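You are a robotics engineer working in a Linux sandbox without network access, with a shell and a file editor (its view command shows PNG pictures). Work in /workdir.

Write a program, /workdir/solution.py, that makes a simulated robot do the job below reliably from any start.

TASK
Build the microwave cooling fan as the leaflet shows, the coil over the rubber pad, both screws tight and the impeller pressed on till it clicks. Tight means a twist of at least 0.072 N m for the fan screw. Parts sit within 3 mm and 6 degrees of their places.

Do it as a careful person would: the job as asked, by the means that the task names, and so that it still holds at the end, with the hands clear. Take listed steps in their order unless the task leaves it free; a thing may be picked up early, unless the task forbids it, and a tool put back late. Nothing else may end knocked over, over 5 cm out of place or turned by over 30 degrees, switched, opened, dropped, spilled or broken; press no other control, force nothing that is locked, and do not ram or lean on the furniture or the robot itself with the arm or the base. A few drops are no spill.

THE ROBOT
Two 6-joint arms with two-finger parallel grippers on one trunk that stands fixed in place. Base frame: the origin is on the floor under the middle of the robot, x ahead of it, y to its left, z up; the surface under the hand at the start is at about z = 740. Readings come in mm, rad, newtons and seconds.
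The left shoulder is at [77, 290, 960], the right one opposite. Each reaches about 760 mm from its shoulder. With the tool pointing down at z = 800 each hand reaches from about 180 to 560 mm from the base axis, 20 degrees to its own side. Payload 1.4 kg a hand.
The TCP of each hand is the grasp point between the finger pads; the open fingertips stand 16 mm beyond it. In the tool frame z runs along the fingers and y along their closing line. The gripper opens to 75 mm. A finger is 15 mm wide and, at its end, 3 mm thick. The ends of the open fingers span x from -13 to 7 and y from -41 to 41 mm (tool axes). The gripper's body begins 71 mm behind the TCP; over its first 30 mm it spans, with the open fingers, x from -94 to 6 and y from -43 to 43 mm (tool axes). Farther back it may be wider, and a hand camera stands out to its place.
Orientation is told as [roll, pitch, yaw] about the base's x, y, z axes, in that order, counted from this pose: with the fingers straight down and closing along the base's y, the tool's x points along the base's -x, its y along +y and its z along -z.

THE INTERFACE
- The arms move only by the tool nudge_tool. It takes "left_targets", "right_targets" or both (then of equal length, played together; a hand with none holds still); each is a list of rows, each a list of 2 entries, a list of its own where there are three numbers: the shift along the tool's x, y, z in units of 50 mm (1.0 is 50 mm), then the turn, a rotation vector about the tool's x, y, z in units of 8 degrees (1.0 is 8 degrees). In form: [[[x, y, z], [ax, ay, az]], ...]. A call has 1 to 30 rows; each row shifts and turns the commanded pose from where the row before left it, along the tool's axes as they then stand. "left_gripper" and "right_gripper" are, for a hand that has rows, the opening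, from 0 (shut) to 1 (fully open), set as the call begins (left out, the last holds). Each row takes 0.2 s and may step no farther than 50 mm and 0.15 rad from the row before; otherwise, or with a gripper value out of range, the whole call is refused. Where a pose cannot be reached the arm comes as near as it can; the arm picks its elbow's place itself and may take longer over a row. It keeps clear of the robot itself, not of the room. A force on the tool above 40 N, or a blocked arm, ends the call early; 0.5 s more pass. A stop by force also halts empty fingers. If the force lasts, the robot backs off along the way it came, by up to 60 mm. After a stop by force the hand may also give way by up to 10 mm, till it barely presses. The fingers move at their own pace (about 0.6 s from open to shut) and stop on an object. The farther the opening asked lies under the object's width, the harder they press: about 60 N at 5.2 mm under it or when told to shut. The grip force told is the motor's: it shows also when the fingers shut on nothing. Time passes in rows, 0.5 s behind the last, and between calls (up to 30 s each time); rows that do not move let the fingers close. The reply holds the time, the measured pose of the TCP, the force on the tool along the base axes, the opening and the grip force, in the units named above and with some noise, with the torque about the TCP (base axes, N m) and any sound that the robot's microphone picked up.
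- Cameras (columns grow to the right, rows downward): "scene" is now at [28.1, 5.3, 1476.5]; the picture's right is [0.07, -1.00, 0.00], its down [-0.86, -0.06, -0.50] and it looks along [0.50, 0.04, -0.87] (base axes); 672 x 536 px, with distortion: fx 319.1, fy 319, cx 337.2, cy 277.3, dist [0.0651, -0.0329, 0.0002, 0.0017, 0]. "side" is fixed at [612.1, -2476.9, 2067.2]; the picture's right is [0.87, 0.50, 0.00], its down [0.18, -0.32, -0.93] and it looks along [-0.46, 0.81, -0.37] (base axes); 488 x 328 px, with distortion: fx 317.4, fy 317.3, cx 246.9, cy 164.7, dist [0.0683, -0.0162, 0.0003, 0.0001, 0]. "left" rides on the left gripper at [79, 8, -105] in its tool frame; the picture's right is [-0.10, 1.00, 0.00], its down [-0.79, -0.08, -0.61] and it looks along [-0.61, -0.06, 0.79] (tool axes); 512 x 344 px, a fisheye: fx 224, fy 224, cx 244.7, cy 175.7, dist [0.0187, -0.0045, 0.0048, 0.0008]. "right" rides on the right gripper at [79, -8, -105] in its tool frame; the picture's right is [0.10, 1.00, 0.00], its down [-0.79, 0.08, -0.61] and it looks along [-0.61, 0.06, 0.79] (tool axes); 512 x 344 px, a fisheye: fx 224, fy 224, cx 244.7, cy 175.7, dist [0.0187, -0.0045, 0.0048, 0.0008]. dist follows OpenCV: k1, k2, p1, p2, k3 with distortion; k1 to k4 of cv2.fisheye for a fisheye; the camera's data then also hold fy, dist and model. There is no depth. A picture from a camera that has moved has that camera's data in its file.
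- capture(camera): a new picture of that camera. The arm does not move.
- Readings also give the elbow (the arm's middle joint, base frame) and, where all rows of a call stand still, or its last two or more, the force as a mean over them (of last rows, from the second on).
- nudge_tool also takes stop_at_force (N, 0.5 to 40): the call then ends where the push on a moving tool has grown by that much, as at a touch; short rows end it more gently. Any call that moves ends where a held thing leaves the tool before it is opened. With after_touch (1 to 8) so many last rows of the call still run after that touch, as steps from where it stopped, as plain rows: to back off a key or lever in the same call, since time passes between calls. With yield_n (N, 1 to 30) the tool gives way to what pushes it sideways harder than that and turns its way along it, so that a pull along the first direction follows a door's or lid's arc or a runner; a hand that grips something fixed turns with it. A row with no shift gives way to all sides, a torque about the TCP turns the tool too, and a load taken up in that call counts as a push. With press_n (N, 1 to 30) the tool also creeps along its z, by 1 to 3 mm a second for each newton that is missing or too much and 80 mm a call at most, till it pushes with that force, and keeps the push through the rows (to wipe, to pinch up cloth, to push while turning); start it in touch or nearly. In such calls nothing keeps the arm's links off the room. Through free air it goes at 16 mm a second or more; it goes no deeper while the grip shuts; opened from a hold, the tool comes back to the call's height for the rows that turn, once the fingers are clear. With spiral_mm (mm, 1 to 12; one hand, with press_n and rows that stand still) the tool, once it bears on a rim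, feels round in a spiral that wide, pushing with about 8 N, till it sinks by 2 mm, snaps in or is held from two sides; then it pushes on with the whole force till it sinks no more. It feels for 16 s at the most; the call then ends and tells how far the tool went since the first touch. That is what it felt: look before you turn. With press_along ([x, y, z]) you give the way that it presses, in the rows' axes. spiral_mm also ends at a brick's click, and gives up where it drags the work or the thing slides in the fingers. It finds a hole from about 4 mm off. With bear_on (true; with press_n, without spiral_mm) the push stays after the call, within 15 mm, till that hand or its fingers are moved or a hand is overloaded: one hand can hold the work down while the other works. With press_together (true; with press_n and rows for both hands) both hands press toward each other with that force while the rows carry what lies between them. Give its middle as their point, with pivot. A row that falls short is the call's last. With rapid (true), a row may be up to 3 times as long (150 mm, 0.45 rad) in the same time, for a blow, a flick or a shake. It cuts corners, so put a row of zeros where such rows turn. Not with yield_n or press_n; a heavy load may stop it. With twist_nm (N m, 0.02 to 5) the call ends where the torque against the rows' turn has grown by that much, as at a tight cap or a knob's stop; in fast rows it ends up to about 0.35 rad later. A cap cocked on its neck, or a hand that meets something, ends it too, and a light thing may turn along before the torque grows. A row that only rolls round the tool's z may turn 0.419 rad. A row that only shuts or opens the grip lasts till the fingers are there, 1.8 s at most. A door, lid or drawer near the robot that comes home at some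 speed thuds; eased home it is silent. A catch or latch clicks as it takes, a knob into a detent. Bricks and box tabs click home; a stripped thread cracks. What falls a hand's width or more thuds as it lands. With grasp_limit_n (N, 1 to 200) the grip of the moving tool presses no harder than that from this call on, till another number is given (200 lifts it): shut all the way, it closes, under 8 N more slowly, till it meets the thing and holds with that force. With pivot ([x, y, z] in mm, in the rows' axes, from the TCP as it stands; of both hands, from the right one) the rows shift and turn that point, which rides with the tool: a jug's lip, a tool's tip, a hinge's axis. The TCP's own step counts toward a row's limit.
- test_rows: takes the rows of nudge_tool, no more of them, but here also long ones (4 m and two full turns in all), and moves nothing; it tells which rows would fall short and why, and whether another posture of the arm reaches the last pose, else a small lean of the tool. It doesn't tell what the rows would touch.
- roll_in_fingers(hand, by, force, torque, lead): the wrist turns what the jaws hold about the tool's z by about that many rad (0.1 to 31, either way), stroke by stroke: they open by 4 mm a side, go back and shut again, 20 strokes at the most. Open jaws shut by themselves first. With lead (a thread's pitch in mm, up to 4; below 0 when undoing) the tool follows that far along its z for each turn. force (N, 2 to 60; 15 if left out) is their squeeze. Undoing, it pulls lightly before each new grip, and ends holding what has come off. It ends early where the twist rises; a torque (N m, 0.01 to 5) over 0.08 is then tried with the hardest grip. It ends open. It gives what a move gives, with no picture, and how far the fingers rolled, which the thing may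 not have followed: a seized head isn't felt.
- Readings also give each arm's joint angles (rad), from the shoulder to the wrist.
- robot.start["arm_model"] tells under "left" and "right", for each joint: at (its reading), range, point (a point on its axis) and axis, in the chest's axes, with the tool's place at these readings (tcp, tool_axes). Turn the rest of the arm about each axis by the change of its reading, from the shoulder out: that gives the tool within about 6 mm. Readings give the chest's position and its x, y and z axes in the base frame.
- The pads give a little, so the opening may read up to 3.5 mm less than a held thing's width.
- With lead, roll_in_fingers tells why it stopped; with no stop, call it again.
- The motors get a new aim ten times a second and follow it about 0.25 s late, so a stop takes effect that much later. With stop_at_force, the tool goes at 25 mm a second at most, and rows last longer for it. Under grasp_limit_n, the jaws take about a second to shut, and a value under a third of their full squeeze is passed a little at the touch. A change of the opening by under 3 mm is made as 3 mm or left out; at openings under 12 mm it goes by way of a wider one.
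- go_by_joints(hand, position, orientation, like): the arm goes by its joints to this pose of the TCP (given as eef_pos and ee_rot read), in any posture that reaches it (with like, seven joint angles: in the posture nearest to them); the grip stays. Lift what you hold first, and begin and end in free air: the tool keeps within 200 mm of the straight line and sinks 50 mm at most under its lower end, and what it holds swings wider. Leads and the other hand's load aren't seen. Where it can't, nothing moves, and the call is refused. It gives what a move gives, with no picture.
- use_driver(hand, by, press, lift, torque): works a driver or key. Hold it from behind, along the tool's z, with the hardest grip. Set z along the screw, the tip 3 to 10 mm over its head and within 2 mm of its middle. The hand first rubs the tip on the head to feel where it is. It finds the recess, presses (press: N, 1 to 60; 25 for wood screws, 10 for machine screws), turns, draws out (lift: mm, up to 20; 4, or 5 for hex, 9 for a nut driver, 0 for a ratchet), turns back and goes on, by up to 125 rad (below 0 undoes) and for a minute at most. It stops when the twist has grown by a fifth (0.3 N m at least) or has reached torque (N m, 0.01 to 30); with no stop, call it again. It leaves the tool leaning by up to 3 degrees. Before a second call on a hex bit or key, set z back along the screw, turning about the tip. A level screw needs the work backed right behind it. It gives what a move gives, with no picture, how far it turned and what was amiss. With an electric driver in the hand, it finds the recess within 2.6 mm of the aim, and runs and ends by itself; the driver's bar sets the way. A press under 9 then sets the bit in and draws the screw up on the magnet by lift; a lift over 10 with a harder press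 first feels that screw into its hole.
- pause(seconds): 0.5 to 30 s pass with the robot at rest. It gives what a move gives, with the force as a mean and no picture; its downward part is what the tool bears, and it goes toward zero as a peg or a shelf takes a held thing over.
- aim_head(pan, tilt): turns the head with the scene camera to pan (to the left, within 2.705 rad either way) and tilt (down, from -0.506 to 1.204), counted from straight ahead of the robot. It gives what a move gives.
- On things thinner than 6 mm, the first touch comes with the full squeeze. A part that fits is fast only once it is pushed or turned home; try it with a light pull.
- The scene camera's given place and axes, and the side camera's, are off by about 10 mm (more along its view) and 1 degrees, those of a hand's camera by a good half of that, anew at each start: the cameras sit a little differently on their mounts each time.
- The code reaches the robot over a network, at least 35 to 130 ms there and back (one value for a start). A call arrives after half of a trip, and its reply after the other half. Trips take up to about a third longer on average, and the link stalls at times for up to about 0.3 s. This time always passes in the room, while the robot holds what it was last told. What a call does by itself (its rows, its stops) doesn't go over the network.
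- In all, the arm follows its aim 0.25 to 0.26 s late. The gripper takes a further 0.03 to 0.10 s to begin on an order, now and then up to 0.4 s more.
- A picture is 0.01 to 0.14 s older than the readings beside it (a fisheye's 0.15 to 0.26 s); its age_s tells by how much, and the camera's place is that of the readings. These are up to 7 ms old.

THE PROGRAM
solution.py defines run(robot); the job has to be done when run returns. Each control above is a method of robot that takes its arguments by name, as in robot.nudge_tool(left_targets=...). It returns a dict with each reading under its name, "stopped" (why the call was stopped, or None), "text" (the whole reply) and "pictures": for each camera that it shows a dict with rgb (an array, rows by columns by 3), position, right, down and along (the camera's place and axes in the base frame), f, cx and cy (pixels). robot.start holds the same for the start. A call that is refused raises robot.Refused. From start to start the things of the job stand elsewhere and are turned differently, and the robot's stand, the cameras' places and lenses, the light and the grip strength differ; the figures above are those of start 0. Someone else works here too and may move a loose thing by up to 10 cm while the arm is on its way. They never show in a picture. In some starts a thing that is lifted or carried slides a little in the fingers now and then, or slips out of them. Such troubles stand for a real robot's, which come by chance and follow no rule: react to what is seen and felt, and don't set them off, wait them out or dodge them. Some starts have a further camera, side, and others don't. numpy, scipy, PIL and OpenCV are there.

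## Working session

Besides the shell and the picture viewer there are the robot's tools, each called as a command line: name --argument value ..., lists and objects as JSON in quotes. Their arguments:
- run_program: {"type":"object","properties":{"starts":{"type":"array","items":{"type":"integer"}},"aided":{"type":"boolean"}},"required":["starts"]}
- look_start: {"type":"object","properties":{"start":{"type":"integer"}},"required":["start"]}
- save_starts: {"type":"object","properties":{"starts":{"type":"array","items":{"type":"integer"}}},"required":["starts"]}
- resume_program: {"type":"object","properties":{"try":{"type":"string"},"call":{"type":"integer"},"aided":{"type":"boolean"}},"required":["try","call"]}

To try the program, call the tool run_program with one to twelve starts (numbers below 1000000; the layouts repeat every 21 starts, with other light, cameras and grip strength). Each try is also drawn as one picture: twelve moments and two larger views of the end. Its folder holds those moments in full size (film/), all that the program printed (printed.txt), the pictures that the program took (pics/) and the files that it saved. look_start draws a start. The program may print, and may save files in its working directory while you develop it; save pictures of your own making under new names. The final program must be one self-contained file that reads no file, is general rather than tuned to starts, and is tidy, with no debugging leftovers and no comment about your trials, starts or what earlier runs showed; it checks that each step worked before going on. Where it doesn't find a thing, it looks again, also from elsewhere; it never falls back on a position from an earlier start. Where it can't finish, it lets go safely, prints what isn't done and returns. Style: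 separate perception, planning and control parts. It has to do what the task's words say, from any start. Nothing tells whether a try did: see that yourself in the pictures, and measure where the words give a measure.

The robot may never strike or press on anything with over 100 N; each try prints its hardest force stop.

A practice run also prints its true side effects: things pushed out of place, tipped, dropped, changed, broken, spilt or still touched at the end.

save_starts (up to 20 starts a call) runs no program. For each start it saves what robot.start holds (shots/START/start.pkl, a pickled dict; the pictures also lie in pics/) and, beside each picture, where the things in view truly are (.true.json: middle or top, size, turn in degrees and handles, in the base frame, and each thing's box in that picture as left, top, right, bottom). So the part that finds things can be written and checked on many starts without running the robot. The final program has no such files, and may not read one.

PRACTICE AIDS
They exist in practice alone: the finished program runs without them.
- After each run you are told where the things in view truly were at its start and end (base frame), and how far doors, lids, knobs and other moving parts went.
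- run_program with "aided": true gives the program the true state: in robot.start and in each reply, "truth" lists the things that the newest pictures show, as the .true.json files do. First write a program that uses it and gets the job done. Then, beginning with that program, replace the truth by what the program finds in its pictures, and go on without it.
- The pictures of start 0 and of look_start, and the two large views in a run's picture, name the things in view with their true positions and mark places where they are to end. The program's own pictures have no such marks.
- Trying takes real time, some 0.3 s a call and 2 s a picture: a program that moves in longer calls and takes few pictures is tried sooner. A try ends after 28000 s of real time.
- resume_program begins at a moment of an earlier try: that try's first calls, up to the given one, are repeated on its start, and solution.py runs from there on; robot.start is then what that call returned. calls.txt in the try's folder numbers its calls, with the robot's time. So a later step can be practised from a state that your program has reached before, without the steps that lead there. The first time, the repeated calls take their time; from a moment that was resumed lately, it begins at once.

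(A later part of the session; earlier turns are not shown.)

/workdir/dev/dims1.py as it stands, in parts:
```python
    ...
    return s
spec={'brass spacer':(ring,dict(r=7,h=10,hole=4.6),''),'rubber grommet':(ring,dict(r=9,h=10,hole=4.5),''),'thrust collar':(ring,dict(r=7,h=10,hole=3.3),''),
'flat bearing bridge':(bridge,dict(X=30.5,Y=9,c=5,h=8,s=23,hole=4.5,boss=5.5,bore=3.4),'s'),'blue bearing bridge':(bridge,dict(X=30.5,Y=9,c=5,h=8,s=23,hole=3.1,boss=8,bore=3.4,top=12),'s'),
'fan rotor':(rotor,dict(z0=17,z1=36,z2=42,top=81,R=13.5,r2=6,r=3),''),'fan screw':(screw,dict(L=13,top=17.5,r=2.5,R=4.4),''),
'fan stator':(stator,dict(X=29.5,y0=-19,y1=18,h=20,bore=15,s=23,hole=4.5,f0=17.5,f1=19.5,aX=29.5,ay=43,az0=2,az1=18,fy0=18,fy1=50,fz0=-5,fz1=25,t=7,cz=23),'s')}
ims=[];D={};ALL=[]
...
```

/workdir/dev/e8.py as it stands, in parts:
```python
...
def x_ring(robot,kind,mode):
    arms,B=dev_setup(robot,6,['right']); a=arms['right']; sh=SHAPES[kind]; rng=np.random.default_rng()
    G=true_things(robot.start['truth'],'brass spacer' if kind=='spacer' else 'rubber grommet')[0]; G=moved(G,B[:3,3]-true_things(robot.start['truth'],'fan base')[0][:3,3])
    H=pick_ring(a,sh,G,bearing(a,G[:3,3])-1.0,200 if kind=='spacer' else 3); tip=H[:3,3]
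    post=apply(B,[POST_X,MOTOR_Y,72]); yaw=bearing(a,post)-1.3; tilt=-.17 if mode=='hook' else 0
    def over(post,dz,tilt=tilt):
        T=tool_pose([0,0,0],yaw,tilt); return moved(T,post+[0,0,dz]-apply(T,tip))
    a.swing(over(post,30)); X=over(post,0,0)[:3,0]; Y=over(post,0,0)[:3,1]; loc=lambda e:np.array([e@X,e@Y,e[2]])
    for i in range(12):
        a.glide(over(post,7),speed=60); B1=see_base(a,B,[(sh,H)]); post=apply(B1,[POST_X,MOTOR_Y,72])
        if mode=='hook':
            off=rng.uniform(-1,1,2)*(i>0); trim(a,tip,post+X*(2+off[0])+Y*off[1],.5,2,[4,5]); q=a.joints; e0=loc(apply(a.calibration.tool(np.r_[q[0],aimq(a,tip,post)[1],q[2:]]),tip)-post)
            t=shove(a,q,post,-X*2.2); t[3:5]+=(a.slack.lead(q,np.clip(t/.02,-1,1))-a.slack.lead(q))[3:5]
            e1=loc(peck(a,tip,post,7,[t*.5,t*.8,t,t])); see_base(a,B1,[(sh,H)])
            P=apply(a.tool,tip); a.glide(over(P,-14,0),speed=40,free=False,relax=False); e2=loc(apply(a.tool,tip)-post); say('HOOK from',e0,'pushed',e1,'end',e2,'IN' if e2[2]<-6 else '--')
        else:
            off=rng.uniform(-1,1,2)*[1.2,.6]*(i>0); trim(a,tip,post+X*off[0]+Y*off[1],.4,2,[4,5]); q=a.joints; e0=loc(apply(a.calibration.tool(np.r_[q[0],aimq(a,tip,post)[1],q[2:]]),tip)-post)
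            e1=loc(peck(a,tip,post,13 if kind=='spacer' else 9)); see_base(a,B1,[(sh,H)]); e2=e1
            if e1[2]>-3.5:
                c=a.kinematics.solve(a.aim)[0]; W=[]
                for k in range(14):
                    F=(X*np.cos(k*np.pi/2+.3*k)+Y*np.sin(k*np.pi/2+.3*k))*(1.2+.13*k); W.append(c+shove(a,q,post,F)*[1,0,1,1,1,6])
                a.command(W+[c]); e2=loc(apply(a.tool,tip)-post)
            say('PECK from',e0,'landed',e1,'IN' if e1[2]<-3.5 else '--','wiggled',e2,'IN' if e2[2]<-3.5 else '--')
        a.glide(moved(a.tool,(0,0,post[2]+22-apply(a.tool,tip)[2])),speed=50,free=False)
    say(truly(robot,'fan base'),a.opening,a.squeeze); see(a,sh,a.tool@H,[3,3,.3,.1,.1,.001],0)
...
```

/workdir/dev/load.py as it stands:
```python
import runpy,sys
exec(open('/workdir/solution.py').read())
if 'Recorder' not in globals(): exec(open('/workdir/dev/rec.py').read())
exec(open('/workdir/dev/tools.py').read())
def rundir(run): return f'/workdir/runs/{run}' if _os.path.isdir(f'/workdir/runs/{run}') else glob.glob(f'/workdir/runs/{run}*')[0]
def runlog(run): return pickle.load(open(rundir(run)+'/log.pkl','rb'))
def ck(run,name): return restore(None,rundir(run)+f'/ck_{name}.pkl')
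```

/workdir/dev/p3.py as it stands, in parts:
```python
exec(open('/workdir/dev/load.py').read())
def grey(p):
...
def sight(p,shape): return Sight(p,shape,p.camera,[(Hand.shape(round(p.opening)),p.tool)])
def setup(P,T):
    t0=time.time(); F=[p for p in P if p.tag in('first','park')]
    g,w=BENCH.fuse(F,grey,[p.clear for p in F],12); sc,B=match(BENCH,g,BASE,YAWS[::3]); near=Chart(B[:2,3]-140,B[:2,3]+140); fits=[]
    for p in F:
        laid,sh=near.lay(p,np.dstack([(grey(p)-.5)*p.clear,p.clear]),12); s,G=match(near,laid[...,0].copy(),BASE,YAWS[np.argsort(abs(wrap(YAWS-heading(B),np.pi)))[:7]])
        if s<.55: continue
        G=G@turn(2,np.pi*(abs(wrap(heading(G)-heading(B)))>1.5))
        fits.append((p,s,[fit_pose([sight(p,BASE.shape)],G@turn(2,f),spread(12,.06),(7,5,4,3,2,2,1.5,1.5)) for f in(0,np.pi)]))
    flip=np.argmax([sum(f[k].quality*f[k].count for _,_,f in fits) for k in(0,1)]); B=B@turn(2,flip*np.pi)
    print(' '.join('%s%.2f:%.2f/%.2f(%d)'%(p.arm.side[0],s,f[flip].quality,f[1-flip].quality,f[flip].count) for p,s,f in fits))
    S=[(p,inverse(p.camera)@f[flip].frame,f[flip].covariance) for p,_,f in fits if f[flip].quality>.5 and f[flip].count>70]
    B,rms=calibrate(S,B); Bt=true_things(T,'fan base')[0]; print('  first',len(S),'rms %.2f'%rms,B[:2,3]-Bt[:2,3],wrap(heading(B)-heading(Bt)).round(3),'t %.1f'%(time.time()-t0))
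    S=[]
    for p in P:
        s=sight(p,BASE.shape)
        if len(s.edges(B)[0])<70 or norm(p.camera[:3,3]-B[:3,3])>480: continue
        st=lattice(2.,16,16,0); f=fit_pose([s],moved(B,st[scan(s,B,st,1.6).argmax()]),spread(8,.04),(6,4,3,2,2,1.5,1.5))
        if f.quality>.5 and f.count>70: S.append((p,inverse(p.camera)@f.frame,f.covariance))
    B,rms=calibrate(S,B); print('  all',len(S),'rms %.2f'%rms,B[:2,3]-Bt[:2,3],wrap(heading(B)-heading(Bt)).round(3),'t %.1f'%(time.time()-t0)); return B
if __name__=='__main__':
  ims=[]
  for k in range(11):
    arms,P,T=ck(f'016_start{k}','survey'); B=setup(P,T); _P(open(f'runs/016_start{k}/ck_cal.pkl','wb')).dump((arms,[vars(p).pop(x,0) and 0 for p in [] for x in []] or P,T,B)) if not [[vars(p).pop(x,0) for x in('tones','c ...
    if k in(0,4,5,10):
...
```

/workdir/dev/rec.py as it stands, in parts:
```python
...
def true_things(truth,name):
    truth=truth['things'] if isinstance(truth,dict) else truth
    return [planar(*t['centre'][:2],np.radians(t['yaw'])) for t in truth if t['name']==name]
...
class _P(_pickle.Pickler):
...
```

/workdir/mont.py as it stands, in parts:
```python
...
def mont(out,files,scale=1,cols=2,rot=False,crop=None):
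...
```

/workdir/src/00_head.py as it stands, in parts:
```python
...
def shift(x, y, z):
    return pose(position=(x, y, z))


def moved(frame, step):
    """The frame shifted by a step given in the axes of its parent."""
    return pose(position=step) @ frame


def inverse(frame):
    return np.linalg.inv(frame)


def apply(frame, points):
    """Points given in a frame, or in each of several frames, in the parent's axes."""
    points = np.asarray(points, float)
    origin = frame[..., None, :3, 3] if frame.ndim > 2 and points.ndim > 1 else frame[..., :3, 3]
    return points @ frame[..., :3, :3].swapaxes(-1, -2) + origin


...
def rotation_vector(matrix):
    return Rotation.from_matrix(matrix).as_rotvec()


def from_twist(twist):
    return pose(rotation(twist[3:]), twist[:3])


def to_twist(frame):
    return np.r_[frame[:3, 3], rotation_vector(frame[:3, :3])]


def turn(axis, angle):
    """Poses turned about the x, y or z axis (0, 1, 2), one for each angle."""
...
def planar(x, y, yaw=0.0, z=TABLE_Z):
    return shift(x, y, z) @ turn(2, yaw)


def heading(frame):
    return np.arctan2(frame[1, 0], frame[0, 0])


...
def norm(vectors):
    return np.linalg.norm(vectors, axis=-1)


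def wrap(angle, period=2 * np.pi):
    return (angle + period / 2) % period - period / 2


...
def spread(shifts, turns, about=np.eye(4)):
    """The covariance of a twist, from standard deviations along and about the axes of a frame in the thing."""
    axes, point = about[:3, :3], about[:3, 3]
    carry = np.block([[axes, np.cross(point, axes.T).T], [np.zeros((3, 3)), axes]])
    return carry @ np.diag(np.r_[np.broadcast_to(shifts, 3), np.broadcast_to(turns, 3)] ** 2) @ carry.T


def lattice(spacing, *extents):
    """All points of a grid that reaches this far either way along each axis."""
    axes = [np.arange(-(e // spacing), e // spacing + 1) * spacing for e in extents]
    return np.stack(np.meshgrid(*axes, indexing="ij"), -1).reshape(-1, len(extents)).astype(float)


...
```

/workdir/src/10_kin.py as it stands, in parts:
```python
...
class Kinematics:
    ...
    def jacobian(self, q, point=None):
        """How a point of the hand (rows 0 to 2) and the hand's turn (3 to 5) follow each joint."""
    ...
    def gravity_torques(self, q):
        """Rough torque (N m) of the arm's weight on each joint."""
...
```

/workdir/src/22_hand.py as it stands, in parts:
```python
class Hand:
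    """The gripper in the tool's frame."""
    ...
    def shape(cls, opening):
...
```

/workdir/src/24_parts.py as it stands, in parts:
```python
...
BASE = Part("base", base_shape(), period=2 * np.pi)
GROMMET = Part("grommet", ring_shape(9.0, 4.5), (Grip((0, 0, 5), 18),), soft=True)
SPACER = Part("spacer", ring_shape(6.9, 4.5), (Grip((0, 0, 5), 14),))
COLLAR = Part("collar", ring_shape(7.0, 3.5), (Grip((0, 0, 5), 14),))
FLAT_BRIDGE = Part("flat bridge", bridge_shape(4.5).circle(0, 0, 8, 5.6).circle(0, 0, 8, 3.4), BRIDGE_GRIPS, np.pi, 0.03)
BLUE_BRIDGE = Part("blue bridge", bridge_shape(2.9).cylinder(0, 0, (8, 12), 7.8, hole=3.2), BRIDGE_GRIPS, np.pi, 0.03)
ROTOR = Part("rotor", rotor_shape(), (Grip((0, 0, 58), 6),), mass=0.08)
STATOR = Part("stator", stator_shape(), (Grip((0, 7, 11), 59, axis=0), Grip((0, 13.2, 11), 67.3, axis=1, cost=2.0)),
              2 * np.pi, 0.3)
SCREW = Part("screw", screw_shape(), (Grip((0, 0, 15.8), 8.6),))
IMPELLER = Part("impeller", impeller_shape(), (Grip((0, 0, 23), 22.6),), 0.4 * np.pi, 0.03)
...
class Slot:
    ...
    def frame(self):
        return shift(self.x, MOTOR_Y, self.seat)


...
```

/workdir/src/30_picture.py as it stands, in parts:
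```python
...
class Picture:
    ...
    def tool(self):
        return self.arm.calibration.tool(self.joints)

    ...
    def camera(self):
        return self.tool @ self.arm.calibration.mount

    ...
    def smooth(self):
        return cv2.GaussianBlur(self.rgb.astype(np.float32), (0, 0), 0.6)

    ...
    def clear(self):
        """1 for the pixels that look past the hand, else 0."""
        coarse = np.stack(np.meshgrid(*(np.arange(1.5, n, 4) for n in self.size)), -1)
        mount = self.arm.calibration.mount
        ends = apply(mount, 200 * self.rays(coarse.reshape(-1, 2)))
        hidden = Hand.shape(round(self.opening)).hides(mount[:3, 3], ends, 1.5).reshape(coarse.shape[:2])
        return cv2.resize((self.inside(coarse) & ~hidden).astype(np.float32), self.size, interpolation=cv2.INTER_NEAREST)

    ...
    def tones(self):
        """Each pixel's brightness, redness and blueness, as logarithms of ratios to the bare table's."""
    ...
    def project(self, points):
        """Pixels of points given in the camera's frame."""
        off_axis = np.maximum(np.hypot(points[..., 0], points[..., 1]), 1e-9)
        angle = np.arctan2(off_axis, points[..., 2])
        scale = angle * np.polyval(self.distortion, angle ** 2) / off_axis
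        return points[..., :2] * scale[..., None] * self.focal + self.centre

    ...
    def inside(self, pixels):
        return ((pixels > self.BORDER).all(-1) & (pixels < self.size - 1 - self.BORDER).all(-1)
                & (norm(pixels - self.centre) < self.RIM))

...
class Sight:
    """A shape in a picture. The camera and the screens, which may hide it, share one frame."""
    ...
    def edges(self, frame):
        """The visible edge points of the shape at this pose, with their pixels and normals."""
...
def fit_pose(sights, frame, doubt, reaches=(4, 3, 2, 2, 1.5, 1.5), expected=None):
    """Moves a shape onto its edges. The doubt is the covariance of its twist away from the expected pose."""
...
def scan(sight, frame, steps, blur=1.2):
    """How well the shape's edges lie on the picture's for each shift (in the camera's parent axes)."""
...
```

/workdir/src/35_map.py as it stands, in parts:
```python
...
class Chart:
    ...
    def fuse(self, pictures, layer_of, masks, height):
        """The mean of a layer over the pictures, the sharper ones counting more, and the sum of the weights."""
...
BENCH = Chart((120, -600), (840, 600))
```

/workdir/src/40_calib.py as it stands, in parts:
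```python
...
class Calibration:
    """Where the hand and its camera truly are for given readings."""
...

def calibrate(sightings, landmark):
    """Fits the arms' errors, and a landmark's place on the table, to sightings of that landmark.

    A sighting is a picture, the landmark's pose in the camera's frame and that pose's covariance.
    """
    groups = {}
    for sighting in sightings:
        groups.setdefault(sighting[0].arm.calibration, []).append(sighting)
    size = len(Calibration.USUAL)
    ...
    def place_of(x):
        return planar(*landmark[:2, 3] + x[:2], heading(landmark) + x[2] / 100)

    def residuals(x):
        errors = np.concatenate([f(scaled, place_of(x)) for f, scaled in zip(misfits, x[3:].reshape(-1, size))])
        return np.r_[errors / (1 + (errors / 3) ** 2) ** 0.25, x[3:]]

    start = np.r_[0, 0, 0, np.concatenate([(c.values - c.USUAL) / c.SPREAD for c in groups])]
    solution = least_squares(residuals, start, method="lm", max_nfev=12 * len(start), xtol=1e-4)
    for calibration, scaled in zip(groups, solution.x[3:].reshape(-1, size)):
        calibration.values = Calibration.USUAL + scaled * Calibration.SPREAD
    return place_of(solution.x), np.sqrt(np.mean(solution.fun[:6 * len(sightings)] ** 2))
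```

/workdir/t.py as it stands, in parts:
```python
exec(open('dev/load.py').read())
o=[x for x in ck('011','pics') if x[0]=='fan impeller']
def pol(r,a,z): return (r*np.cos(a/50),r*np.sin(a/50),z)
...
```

```bash
cd /workdir; cat > dev/p4.py <<'E'
exec(open('/workdir/dev/p3.py').read().split("if __name__")[0])
def sightings(P,B,wide,turns,dzs):
    S=[]
    for p in P:
        s=sight(p,BASE.shape)
        if len(s.edges(B)[0])<100 or norm(p.camera[:3,3]-B[:3,3])>480: continue
        st=lattice(2.5,wide,wide,0); C=[]
        for y in turns:
            for dz in dzs:
                G=moved(B,(0,0,dz))@turn(2,y); sc=scan(s,G,st,1.8); C.append((sc.max(),moved(G,st[sc.argmax()])))
        f=fit_pose([s],max(C,key=lambda c:c[0])[1],spread(8,.05),(6,4,3,2,2,1.5,1.5))
        if f.quality>.58 and f.count>100: S.append((p,inverse(p.camera)@f.frame,f.covariance))
    return S
for k in (2,4,0,6):
    arms,P,T=ck(f'016_start{k}','survey'); B=Bt=true_things(T,'fan base')[0]
    for it,a in enumerate([(45,np.arange(-.15,.16,.05),(-12,0,12)),(15,[0],[0]),(8,[0],[0])]):
        t0=time.time(); S=sightings(P,B,*a); t1=time.time(); B,rms=calibrate(S,B); print(k,len(S),'rms %.2f'%rms,B[:2,3]-Bt[:2,3],wrap(heading(B)-heading(Bt)).round(3),'t %.1f %.1f'%(t1-t0,time.time()-t1))
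    for a in arms.values(): c=a.calibration; print('   ',((c.values-c.USUAL)/c.SPREAD).round(1))
E
python dev/p4.py
```

```text
2 13 rms 1.25 [-20.84 -20.6 ] -0.049 t 9.1 0.2
2 15 rms 1.27 [-20.85 -22.69] -0.05 t 0.4 0.2
2 15 rms 1.29 [-20.64 -22.73] -0.05 t 0.4 0.1
    [-3.5 -0.6 -0.5 -0.9 -1.5 -0.1  0.   1.1 -0.1 -0.5 -0.2  0.   0.2  0.1 -0.5  0.7 -0.8 -0.  -0.5  0.5  0.6]
    [-2.9 -0.7  0.8  3.3 -0.7  0.3  0.  -0.7 -0.1 -1.5 -0.3  0.  -0.7 -0.2 -0.3  0.1 -2.7  0.1  0.5 -0.5 -0.1]
4 10 rms 1.14 [ -2.54 -14.86] -0.053 t 6.0 0.2
4 11 rms 1.18 [ -5.04 -16.69] -0.061 t 0.3 0.2
4 11 rms 1.17 [ -5.05 -16.73] -0.061 t 0.3 0.1
    [-2.  -0.6 -0.2 -1.6 -0.   0.9  0.   0.2 -0.1 -1.6  0.4  0.  -0.4 -0.4  0.2  0.7 -1.1  0.2 -0.3  0.3  0.2]
    [-1.7 -0.9  0.7  1.1  0.2  0.8  0.   1.4  0.  -0.5 -0.6 -0.  -0.1  0.   0.   0.6 -2.7  0.   0.3 -0.3  0.3]
0 12 rms 2.33 [6.2  4.63] 0.013 t 8.6 0.3
0 15 rms 1.07 [8.36 2.5 ] 0.005 t 0.4 0.2
0 15 rms 1.06 [8.44 2.32] 0.005 t 0.4 0.1
    [-0.5 -0.4 -0.6 -1.4 -1.1  0.6  0.   0.3 -0.1 -0.8 -0.3  0.  -0.1 -0.7  0.3  0.3 -1.6  0.2 -0.  -0.1 -0.2]
    [ 0.4 -0.4 -0.6 -1.2  0.3  1.   0.   0.3 -0.2 -1.4 -0.9  0.  -2.5  0.2 -0.  -0.5 -1.4  0.   0.   0.1 -0.1]
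6 8 rms 1.12 [-4.13 -4.76] -0.022 t 5.3 0.2
6 8 rms 1.12 [-3.9  -4.44] -0.023 t 0.2 0.1
6 8 rms 1.11 [-3.91 -4.42] -0.023 t 0.2 0.1
    [-0.4 -0.3 -0.1 -0.4  0.6  1.2  0.   0.7 -0.1 -1.8 -0.2 -0.  -0.2  0.4 -0.6  0.6 -0.4 -0.  -0.1  0.   0.6]
    [-1.   0.5  0.1  0.6 -0.1  1.1  0.   0.1  0.   0.1  0.   0.  -0.1 -0.   0.   0.1  0.2  0.1  0.1 -0.   0.1]
```

```bash
cd /workdir; cat > dev/p5.py <<'E'
exec(open('/workdir/dev/p4.py').read().split("for k in (2")[0])
D=[]
for k in range(11):
    arms,P,T=ck(f'016_start{k}','survey'); B=Bt=true_things(T,'fan base')[0]
    for it,a in enumerate([(40,np.arange(-.1,.11,.05),(-8,8)),(15,[0],[0]),(8,[0],[0])]):
        S=sightings(P,B,*a); B,rms=calibrate(S,B)
    print(k,len(S),'rms %.2f'%rms,B[:2,3]-Bt[:2,3],wrap(heading(B)-heading(Bt)).round(3))
    for p in P:
        for x in('tones','clear'): vars(p).pop(x,0)
    _P(open(f'runs/016_start{k}/ck_cal.pkl','wb')).dump((arms,P,T,B,S))
E
python dev/p5.py; cat > dev/p6.py <<'E'
exec(open('/workdir/dev/load.py').read())
src=open('src/40_calib.py').read(); src=src[src.index('def calibrate'):].replace('def calibrate','def calfix').replace("x[3:]]","x[3:],x[:3]*FIX]").replace("return place_of(solution.x), np.sqrt(np.mean(solution.fun[:6 * len(sightings)] ** 2))","return place_of(solution.x),solution")
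exec(src)
for k in (2,4,5):
    arms,P,T,B,S=ck(f'016_start{k}','cal'); Bt=true_things(T,'fan base')[0]; S.sort(key=lambda s:s[0].arm.side)
    for FIX in(0,3):
        B,sol=calfix(S,Bt); print(k,FIX,'cost %.1f'%(2*sol.cost),'prior %.1f'%(sol.x[3:]**2).sum(),B[:2,3]-Bt[:2,3],'sd',np.sqrt(np.diag(np.linalg.inv(sol.jac.T@sol.jac)))[:3])
        for a in arms.values(): c=a.calibration; print('   ',((c.values-c.USUAL)/c.SPREAD).round(1))
    if k==2:
      for p,f,c in S: print(p.arm.side[0],p.tag,p.joints,(to_twist(inverse(B)@p.camera@f)*[1,1,1,1e3,1e3,1e3]).round(1),(np.sqrt(np.diag(c))*[1,1,1,1e3,1e3,1e3]).round(1))
E
python dev/p6.py
```

```text
0 15 rms 1.06 [8.47 2.36] 0.005
1 14 rms 1.17 [0.01 2.76] 0.001
2 15 rms 1.28 [-20.59 -22.78] -0.05
3 14 rms 1.14 [-2.63  3.58] 0.004
4 11 rms 1.15 [ -5.13 -16.74] -0.061
5 8 rms 1.13 [ 4.18 11.88] 0.031
6 8 rms 1.12 [-3.94 -4.55] -0.023
7 15 rms 0.91 [-15.51  -2.4 ] -0.011
8 15 rms 1.18 [10.2  -8.41] -0.022
9 14 rms 1.37 [-0.23 15.14] 0.035
10 13 rms 1.31 [-8.41  7.97] 0.019
2 0 cost 199.7 prior 51.9 [-20.6  -22.81] sd [1.15 2.03 0.41]
    [-3.5 -0.6 -0.5 -0.9 -1.5 -0.1  0.   1.1 -0.1 -0.5 -0.3  0.   0.2 -0.  -0.5  0.7 -0.8  0.  -0.5  0.5  0.6]
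    [-2.9 -0.7  0.8  3.3 -0.7  0.3  0.  -0.6 -0.1 -1.5 -0.3  0.  -0.8 -0.1 -0.3  0.1 -2.7  0.   0.5 -0.5 -0.1]
2 3 cost 517.9 prior 176.4 [-1.05 -0.26] sd [0.32 0.33 0.2 ]
    [-1.2 -0.8 -0.4 -0.8 -1.5 -0.1  0.   1.3 -0.1 -0.5 -0.2  0.   0.4  0.3 -0.6  1.1 -0.8 -0.1 -0.4  1.2  0.4]
    [-1.1  2.1 -2.3  3.4 -0.5  0.2  0.  -1.4 -0.2  0.1 -2.5  0.  -4.3 -0.9  3.2 -1.2 -2.   0.3  9.8  1.2  1.3]
l first [-0.71 -0.04  2.01  0.72  1.22 -0.64] [-0.5  0.3 -2.3 -0.6 -0.3 11.6] [0.6 1.4 0.9 4.3 4.3 6.1]
l first [-0.84  0.49  1.32  1.33  1.57  0.06] [-0.3 -0.9  0.5 -8.5 10.7 -5. ] [0.9 1.9 1.8 8.3 7.9 8.1]
l base [-0.86  0.96  0.62  1.03  1.27 -0.52] [ 4.6 -1.1  0.8  2.7 -5.7  5.2] [0.1 0.4 0.4 3.3 3.2 3.2]
l base [-0.59  0.47  1.51  0.5   1.86  0.36] [ 0.   0.5 -0.8  2.4 -4.9  2.9] [0.4 0.5 0.5 3.5 3.6 3.6]
l base [-0.94  0.62  1.54  0.23  1.08 -0.49] [-1.5  1.3  0.6 14.6  1.4  1.4] [0.1 0.5 0.2 2.7 2.5 3.3]
l base [-0.8   0.76  0.97  0.86  1.43 -0.24] [ -0.4  -1.7  -1.7 -14.5   8.6  -3.3] [0.2 0.4 0.4 3.5 3.6 3.5]
r first [ 0.09 -0.14  2.07  0.88  1.43 -0.39] [-4.1  0.5  3.  -1.3  9.3 -6.3] [0.8 0.6 0.7 4.1 4.1 4.7]
r first [ 0.71 -0.04  2.01  0.72  1.91  0.64] [ 0.6  7.   6.1  9.2  6.4 -5.1] [0.3 0.8 0.6 3.9 3.7 4.5]
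r first [ 0.83  0.49  1.32  1.32  1.57 -0.07] [  5.4   5.3  -6.   -2.2 -13.6  -8.7] [0.2 0.7 0.8 4.3 4.8 4.5]
r base [0.4  0.25 1.78 0.53 1.64 0.12] [-2.3  1.2 -0.9  7.4  6.  -3.8] [0.2 0.3 0.4 2.9 3.1 2.8]
r base [0.67 0.51 1.28 1.12 2.08 1.13] [ -0.2  -0.4  -3.5 -12.6   5.6  -9.9] [0.1 0.4 0.4 3.4 3.4 3.2]
r base [0.72 0.29 2.03 0.25 2.24 0.78] [ 1.5  3.4  1.2  7.9  2.8 -2.5] [0.1 0.4 0.2 2.4 2.  2.4]
r base [-0.08  0.25  1.98  0.45  0.82 -0.95] [-3.2 -1.3  0.1  3.   4.2  5.4] [0.6 0.2 0.3 2.7 2.8 3.1]
r far [-0.23  0.17  2.1   0.21  1.26 -0.39] [-8.9 -1.1  0.1  2.6  4.3  2.7] [0.8 0.3 0.4 3.  3.1 3.7]
r far [ 0.31  0.15  1.95  1.03  1.77 -1.52] [-4.8  2.2  1.3  3.6 15.4 -7.4] [0.8 0.4 0.9 4.3 4.8 4. ]
4 0 cost 117.7 prior 30.2 [ -5.14 -16.77] sd [1.16 1.68 0.39]
    [-2.  -0.6 -0.2 -1.5 -0.   0.9  0.   0.2 -0.1 -1.6  0.4  0.  -0.4 -0.5  0.2  0.7 -1.1  0.2 -0.3  0.3  0.2]
    [-1.7 -0.9  0.7  1.1  0.2  0.8  0.   1.4  0.  -0.5 -0.6  0.  -0.1  0.   0.   0.6 -2.8  0.1  0.3 -0.3  0.3]
4 3 cost 251.7 prior 61.5 [-0.09 -0.19] sd [0.32 0.33 0.22]
    [-0.6 -1.6  1.  -1.6 -0.   0.7  0.   0.5  0.  -1.7  1.6  0.  -0.9  0.  -0.8  0.4 -1.7  0.  -3.4  0.9 -0.4]
    [-0.2  0.6 -1.1  1.4  0.3  0.7  0.   0.9 -0.1 -0.1 -0.9 -0.  -1.2  0.4  0.6  0.1 -2.3 -0.1  4.2  0.7  0.5]
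5 0 cost 85.3 prior 24.1 [ 4.16 11.92] sd [1.32 1.62 0.47]
    [ 0.7 -0.2 -0.5  0.7 -1.3 -0.7  0.   0.6  0.1  0.3 -0.4  0.   0.3 -0.3 -0.3  1.  -1.4  0.1  0.2 -0.3  0.3]
    [ 2.1 -0.8 -0.5 -1.6  0.7  1.4  0.   1.3 -0.2 -0.5 -0.4  0.   0.3  0.2  0.2  0.1 -1.9  0.  -0.2  0.3 -0. ]
5 3 cost 157.9 prior 53.2 [0.37 0.39] sd [0.32 0.32 0.24]
    [-0.3  0.5 -1.4  0.7 -1.2 -0.6  0.   0.3  0.   0.  -0.5  0.   0.4 -1.  -0.3  0.4 -1.3  0.2  1.2 -1.7  0.4]
    [ 1.  -1.9  0.6 -1.7  0.7  1.4  0.   1.4 -0.1 -0.7  0.1 -0.   1.1 -0.3 -0.4  0.2 -1.7  0.2 -4.5 -1.9 -0.2]
```

```bash
cd /workdir; cat > dev/p6.py <<'E'
exec(open('/workdir/dev/load.py').read())
def cal2(S,B,tsp,extra=None,SP=Calibration.SPREAD):
    groups={}
    for s in S: groups.setdefault(s[0].arm.calibration,[]).append(s)
    F=[]
    for c,g in groups.items():
        J=np.array([p.joints for p,_,_ in g]); tq=c.kinematics.gravity_torques(J); seen=c.mount@np.array([f for _,f,_ in g]); Jac=c.kinematics.jacobian(J,B[:3,3]); loc=np.kron(np.eye(2),B[:3,:3].T)@Jac*.0013
        N=np.array([x for _,_,x in g])+loc@loc.swapaxes(1,2)+np.diag([.04]*3+[1e-6]*3); F.append((c,J,tq,seen,np.linalg.inv(np.linalg.cholesky(N))))
    def res(x):
        Tr=shift(0,0,960)@from_twist(x[:6]*tsp)@shift(0,0,-960); E=[]
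        for (c,J,tq,seen,W),v in zip(F,x[6:].reshape(-1,21)):
            e=inverse(B)@Tr@c.tool(J,c.USUAL+v*SP,tq)@seen; E.append((W@np.c_[e[:,:3,3],rotation_vector(e[:,:3,:3])][...,None]).ravel())
        E=np.concatenate(E); return np.r_[E/(1+(E/3)**2)**.25,x]
    sol=least_squares(res,np.zeros(6+21*len(F)),method='lm'); return sol,list(groups)
if __name__=='__main__':
  V=[]
  for k in range(11):
    arms,P,T,B,S=ck(f'016_start{k}','cal'); Bt=true_things(T,'fan base')[0]; S.sort(key=lambda s:s[0].arm.side); out=[]
    for tsp in([20,20,.01,1e-5,1e-5,.06],[20,20,20,.05,.05,.06]):
        sol,_=cal2(S,Bt,np.array(tsp)); out.append('%.0f'%(2*sol.cost))
    print(k,len(S)*6,out,sol.x[:6]*tsp*[1,1,1,1e3,1e3,1e3],'sd',(np.sqrt(np.diag(np.linalg.inv(sol.jac.T@sol.jac)))[:6]*tsp*[1,1,1,1e3,1e3,1e3]).round(0)); V+=list(sol.x[6:].reshape(-1,21))
  print(np.mean(V,0).round(1)); print(np.std(V,0).round(1))
E
python dev/p6.py
```

```text
0 90 ['125', '113'] [ -8.2    0.47  -3.21   1.43 -11.55  -6.9 ] sd [1. 1. 2. 2. 3. 4.]
1 84 ['145', '120'] [  0.51  -2.89  -8.52  -4.15 -13.45  -1.31] sd [1. 1. 2. 3. 4. 5.]
2 90 ['201', '184'] [ 12.75  -2.33   0.26   7.16 -13.21  49.09] sd [1. 1. 2. 3. 3. 4.]
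3 84 ['132', '97'] [  3.52  -1.28  -8.18  -1.41 -18.12  -5.23] sd [1. 1. 2. 3. 3. 4.]
4 66 ['119', '99'] [ -0.78  -9.3    1.    -9.95 -11.17  58.29] sd [1. 1. 3. 3. 3. 4.]
5 48 ['86', '51'] [ -3.83   0.39  -3.2   -2.37 -18.71 -34.49] sd [1. 1. 3. 3. 3. 5.]
6 48 ['71', '54'] [  5.85  -7.7   -1.64   4.92 -13.56  26.61] sd [3. 2. 3. 4. 5. 9.]
7 90 ['98', '96'] [14.18 -2.81  0.25 -1.64 -2.61 10.82] sd [1. 1. 2. 2. 3. 4.]
8 90 ['143', '130'] [-8.14 -2.82  2.25  5.24 -7.45 21.37] sd [1. 1. 2. 3. 4. 4.]
9 84 ['197', '130'] [  2.04   0.89  -5.42  -0.95 -28.31 -32.85] sd [1. 1. 2. 3. 3. 4.]
10 78 ['162', '112'] [  8.51   2.21  -3.26   2.83 -21.39 -21.79] sd [1. 1. 2. 3. 3. 4.]
[-0.2  0.1 -0.3  0.3 -0.3  0.2  0.   0.3 -0.1 -0.7  0.   0.  -0.8  0.1 -0.1  0.3 -1.  -0.   0.  -0.  -0. ]
[1.4 0.4 0.6 1.4 0.7 0.8 0.  0.3 0.1 0.6 0.4 0.  0.7 0.4 0.4 0.5 0.8 0.1 0.2 0.6 0.5]
```

```bash
cd /workdir; cat > dev/p7.py <<'E'
exec(open('/workdir/dev/load.py').read())
NAMES={'rubber grommet':GROMMET,'brass spacer':SPACER,'thrust collar':COLLAR,'flat bearing bridge':FLAT_BRIDGE,'blue bearing bridge':BLUE_BRIDGE,'fan rotor':ROTOR,'fan stator':STATOR,'fan impeller':IMPELLER,'fan screw':SCREW,'fan base':BASE}
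def sight(p,shape): return Sight(p,shape,p.camera,[(Hand.shape(round(p.opening)),p.tool)])
def true_frame(t):
    F=planar(*t['centre'][:2],np.radians(t['yaw'])); n=t['name']
    if n=='fan stator': return F@shift(0,-14,t['centre'][2]-754+1.5)@turn(0,.135)
    if n=='fan impeller': return F@turn(2,.16)
    if n=='fan screw': return F@shift(0,0,3.5)@turn(1,1.38)@shift(0,0,-9)
    return F
if __name__=='__main__':
  ims=[]
  for k in range(11):
    arms,P,T,B,S=ck(f'016_start{k}','cal'); Bt=true_things(T,'fan base')[0]; G=B@inverse(Bt); R=[]
    for t in T:
        part=NAMES.get(t['name'])
        if part not in(GROMMET,SPACER,COLLAR,FLAT_BRIDGE,BLUE_BRIDGE): continue
        F=G@true_frame(t); SS=[s for s in(sight(p,part.shape) for p in P if norm(p.camera[:3,3]-F[:3,3])<420) if len(s.edges(F)[0])>25]
        if len(SS)<3: continue
        st=lattice(1.5,8,8,8); f=fit_pose(SS,moved(F,st[sum(scan(s,F,st) for s in SS).argmax()]),spread(6,[.001,.001,.1]),(3,2,2,1.5)); R.append(np.r_[F[:2,3]-B[:2,3],f.frame[:3,3]-F[:3,3],f.quality])
    R=np.array(R); A=np.c_[np.ones(len(R)),R[:,:2]]; c=np.linalg.lstsq(A,R[:,4],rcond=None)[0]
    print(k,len(R),'xy rms',R[:,2:4].std(0),R[:,2:4].mean(0),'z',R[:,4].round(0),'plane',c*[1,1e3,1e3],'q %.2f'%R[:,5].mean())
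    if k in(0,4,5,10): ims.append(np.dstack([BENCH.fuse(P,lambda p:p.smooth[...,c],[p.clear for p in P],8)[0] for c in(2,1,0)]).clip(0,255).astype(np.uint8)[::-1,::-1])
  mont('v/a.png',ims,1.4,2)
E
rm -f v/a.png; python dev/p7.py
```

```text
0 8 xy rms [1.59 0.74] [0.67 1.83] z [ 0.  0. -0.  1.  0.  0.  1. -0.] plane [-0.35 -5.32 -2.58] q 0.57
1 9 xy rms [2.56 1.12] [-2.42  0.24] z [ 1. -1. -3. -1. -1. -1. -3. -1.  0.] plane [-1.43 -6.47 -5.97] q 0.53
2 8 xy rms [0.89 0.97] [0.55 0.65] z [ 1.  1.  1.  2. -2.  2. -1.  0.] plane [ 0.21 -9.85 -3.13] q 0.51
3 8 xy rms [1.79 0.81] [0.15 0.41] z [-1. -2. -0. -1. -1.  0. -0. -3.] plane [-0.92 -6.54  0.69] q 0.57
4 8 xy rms [1.69 0.96] [0.21 0.09] z [-12.  -1.   1.  -3.  -6.  -4.   2.  -1.] plane [ -2.8  -24.05   1.47] q 0.53
5 1 xy rms [0. 0.] [-0.57 -0.49] z [3.] plane [  0.   -15.21 -11.57] q 0.74
6 6 xy rms [1.95 1.59] [ 0.42 -1.62] z [-3.  2. -2. -2.  3. -2.] plane [-0.86 -1.12  0.38] q 0.50
7 9 xy rms [1.6  1.05] [ 0.33 -0.47] z [-0. -1. -2.  1.  1.  0. -1. -0.  2.] plane [-0.35 -7.04  0.98] q 0.54
8 6 xy rms [2.2  0.47] [-1.89 -1.12] z [ 2.  1.  0. -1. -4. -2.] plane [ 0.94  3.83 -7.39] q 0.49
9 8 xy rms [2.61 2.58] [-0.25  2.1 ] z [-2. -3. -6. -7. -2. -2. -3. -4.] plane [-2.48  4.97 -7.95] q 0.46
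10 7 xy rms [1.29 1.94] [0.17 0.71] z [-9. -1. -4.  0. -1. -0. -1.] plane [ -0.26   1.91 -14.97] q 0.50
```

View /workdir/v/a.png

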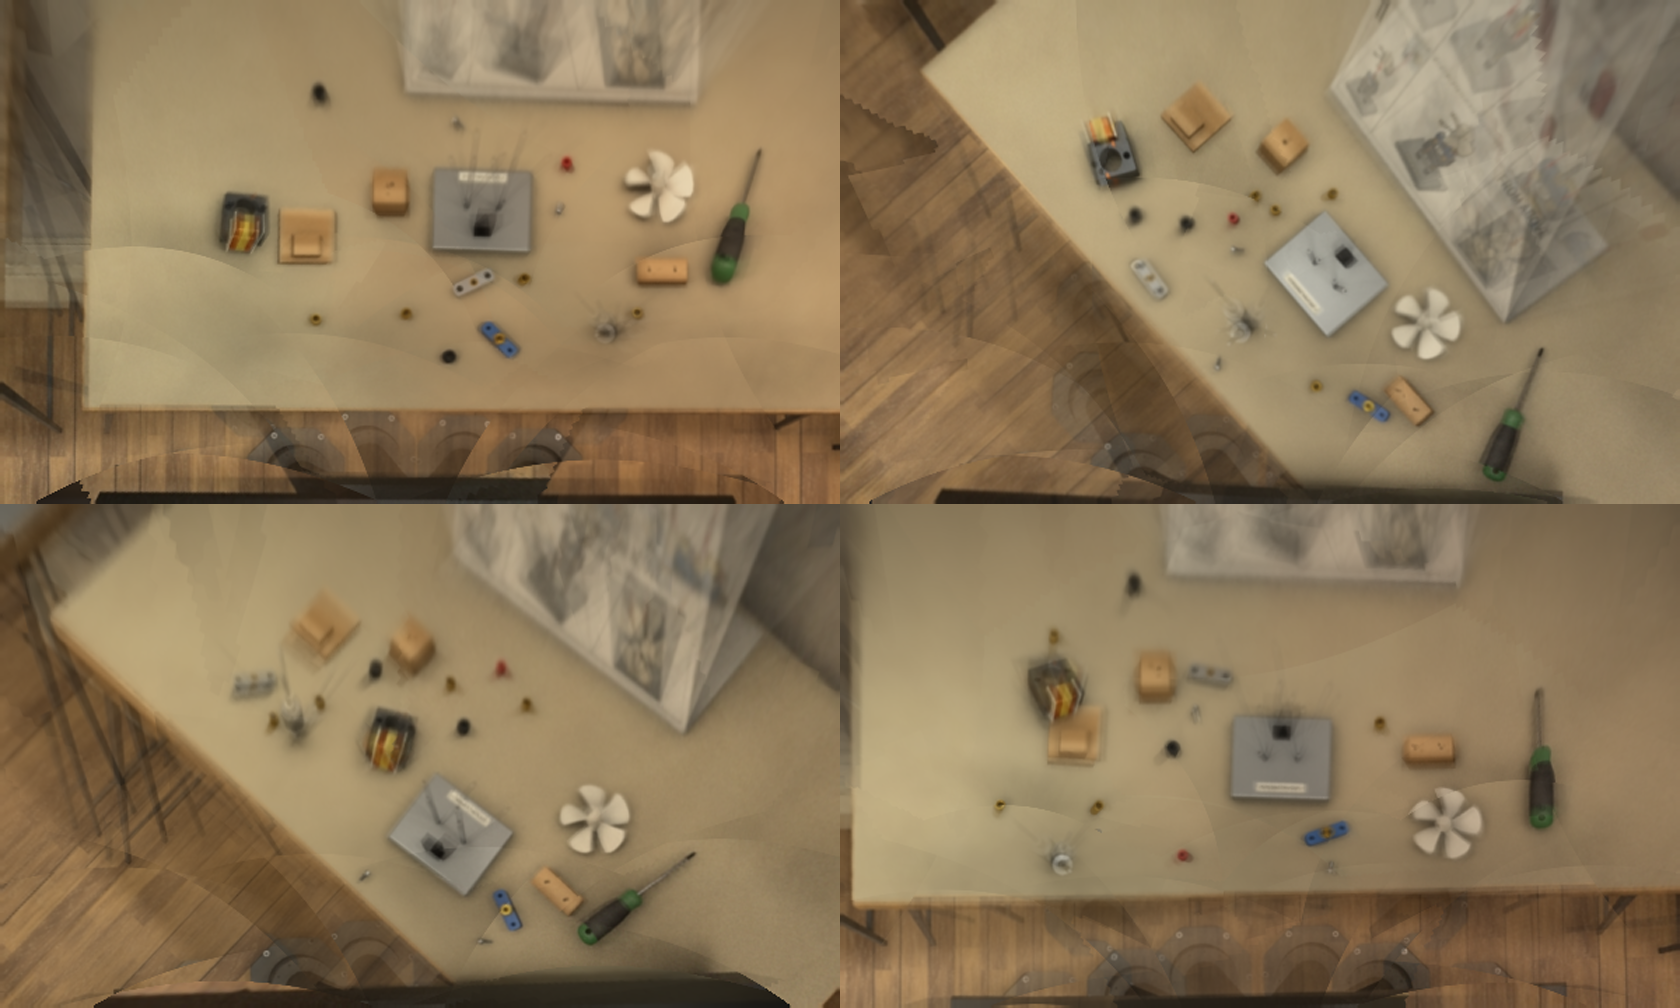

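```bash
cd /workdir; cat > dev/p8.py <<'E'
exec(open('/workdir/dev/p7.py').read().split("if __name__")[0])
C={}
for k in range(11):
    arms,P,T,B,S=ck(f'016_start{k}','cal'); Bt=true_things(T,'fan base')[0]; G=B@inverse(Bt)
    for t in T:
        n=t['name']; part=NAMES.get(n); F=G@true_frame(t)
        spots={'rubber grommet':[(0,0,7)],'brass spacer':[(0,0,6)],'thrust collar':[(0,0,6)],'flat bearing bridge':[(13,0,8),(-13,0,8)],'blue bearing bridge':[(14,0,8),(-14,0,8)],'fan rotor':[(0,0,22),(0,0,37)],'fan stator':[(-22,11,20),(0,34,24),(11,34,24)],'fan impeller':[(35,0,10),(0,0,24)],'fan screw':[(0,0,15),(0,0,6)],'fan base':[(50,0,12),(-50,30,12)],'stator rest':[(0,0,5)],'rotor block':[(10,10,18)],'leaflet':[]}.get(n,[])
        for p in P:
            if norm(p.camera[:3,3]-F[:3,3])>400: continue
            for i,x in enumerate(spots):
                W=apply(F,x)
                if part:
                    s=sight(p,part.shape)
                    if len(s.edges(F)[0])<15: continue
                    st=lattice(1.,4,4,0); W=W+st[scan(s,F,st).argmax()]
                u=p.project(apply(inverse(p.camera),W))
                if p.inside(u) and p.clear[int(u[1]),int(u[0])]: C.setdefault((n,i),[]).append(p.tones[int(u[1]+.5),int(u[0]+.5)])
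for k,v in sorted(C.items()):
    q=np.percentile(v,[10,50,90],axis=0).T; print('%-28s'%str(k),'%3d'%len(v),'L',q[0],'a',q[1],'b',q[2])
E
python dev/p8.py
```

```text
('blue bearing bridge', 0)    65 L [-0.45 -0.37 -0.08] a [-0.51 -0.42 -0.24] b [0.47 0.59 0.64]
('blue bearing bridge', 1)    65 L [-0.45 -0.34 -0.12] a [-0.52 -0.39 -0.24] b [0.44 0.58 0.65]
('brass spacer', 0)          223 L [-1.53 -0.84 -0.4 ] a [0.07 0.17 0.29] b [-1.35 -0.67 -0.26]
('fan base', 0)              100 L [-0.17 -0.04  0.34] a [-0.1  -0.09 -0.07] b [0.16 0.18 0.2 ]
('fan base', 1)               98 L [-0.18 -0.05  0.28] a [-0.1  -0.09 -0.07] b [0.16 0.18 0.2 ]
('fan impeller', 0)           41 L [0.27 0.35 0.42] a [-0.12 -0.06 -0.05] b [0.1  0.11 0.15]
('fan impeller', 1)           39 L [0.35 0.43 0.49] a [-0.12 -0.07 -0.05] b [0.11 0.11 0.16]
('fan rotor', 0)              73 L [-0.97 -0.14  0.35] a [-0.1  -0.06 -0.01] b [0.01 0.13 0.19]
('fan rotor', 1)              75 L [-0.37 -0.04  0.23] a [-0.08 -0.05 -0.03] b [0.08 0.12 0.18]
('fan screw', 0)             139 L [-0.62 -0.38 -0.05] a [-0.05 -0.02  0.01] b [-0.03  0.04  0.1 ]
('fan screw', 1)             139 L [-0.69 -0.42 -0.06] a [-0.06 -0.02  0.01] b [-0.01  0.05  0.12]
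('fan stator', 0)             47 L [-0.67 -0.45 -0.14] a [-0.11 -0.09 -0.07] b [0.13 0.21 0.23]
('fan stator', 1)             44 L [-0.03  0.05  0.2 ] a [-0.03  0.05  0.07] b [-0.77 -0.69 -0.51]
('fan stator', 2)             44 L [-0.96 -0.61 -0.23] a [0.24 0.48 0.56] b [-0.82 -0.63 -0.42]
('flat bearing bridge', 0)    48 L [-0.12  0.1   0.39] a [-0.09 -0.08 -0.07] b [0.15 0.19 0.2 ]
('flat bearing bridge', 1)    50 L [-0.18  0.1   0.44] a [-0.09 -0.08 -0.06] b [0.15 0.19 0.2 ]
('rotor block', 0)            44 L [-0.19 -0.15 -0.06] a [0.14 0.16 0.17] b [-0.26 -0.2  -0.17]
('rubber grommet', 0)        112 L [-2.12 -1.43 -0.69] a [-0.07 -0.04  0.01] b [0.03 0.11 0.17]
('stator rest', 0)            25 L [-0.3  -0.25 -0.18] a [0.15 0.16 0.18] b [-0.25 -0.22 -0.19]
('thrust collar', 0)          50 L [-1.14 -0.8  -0.57] a [0.45 0.79 1.02] b [-0.    0.06  0.12]
```

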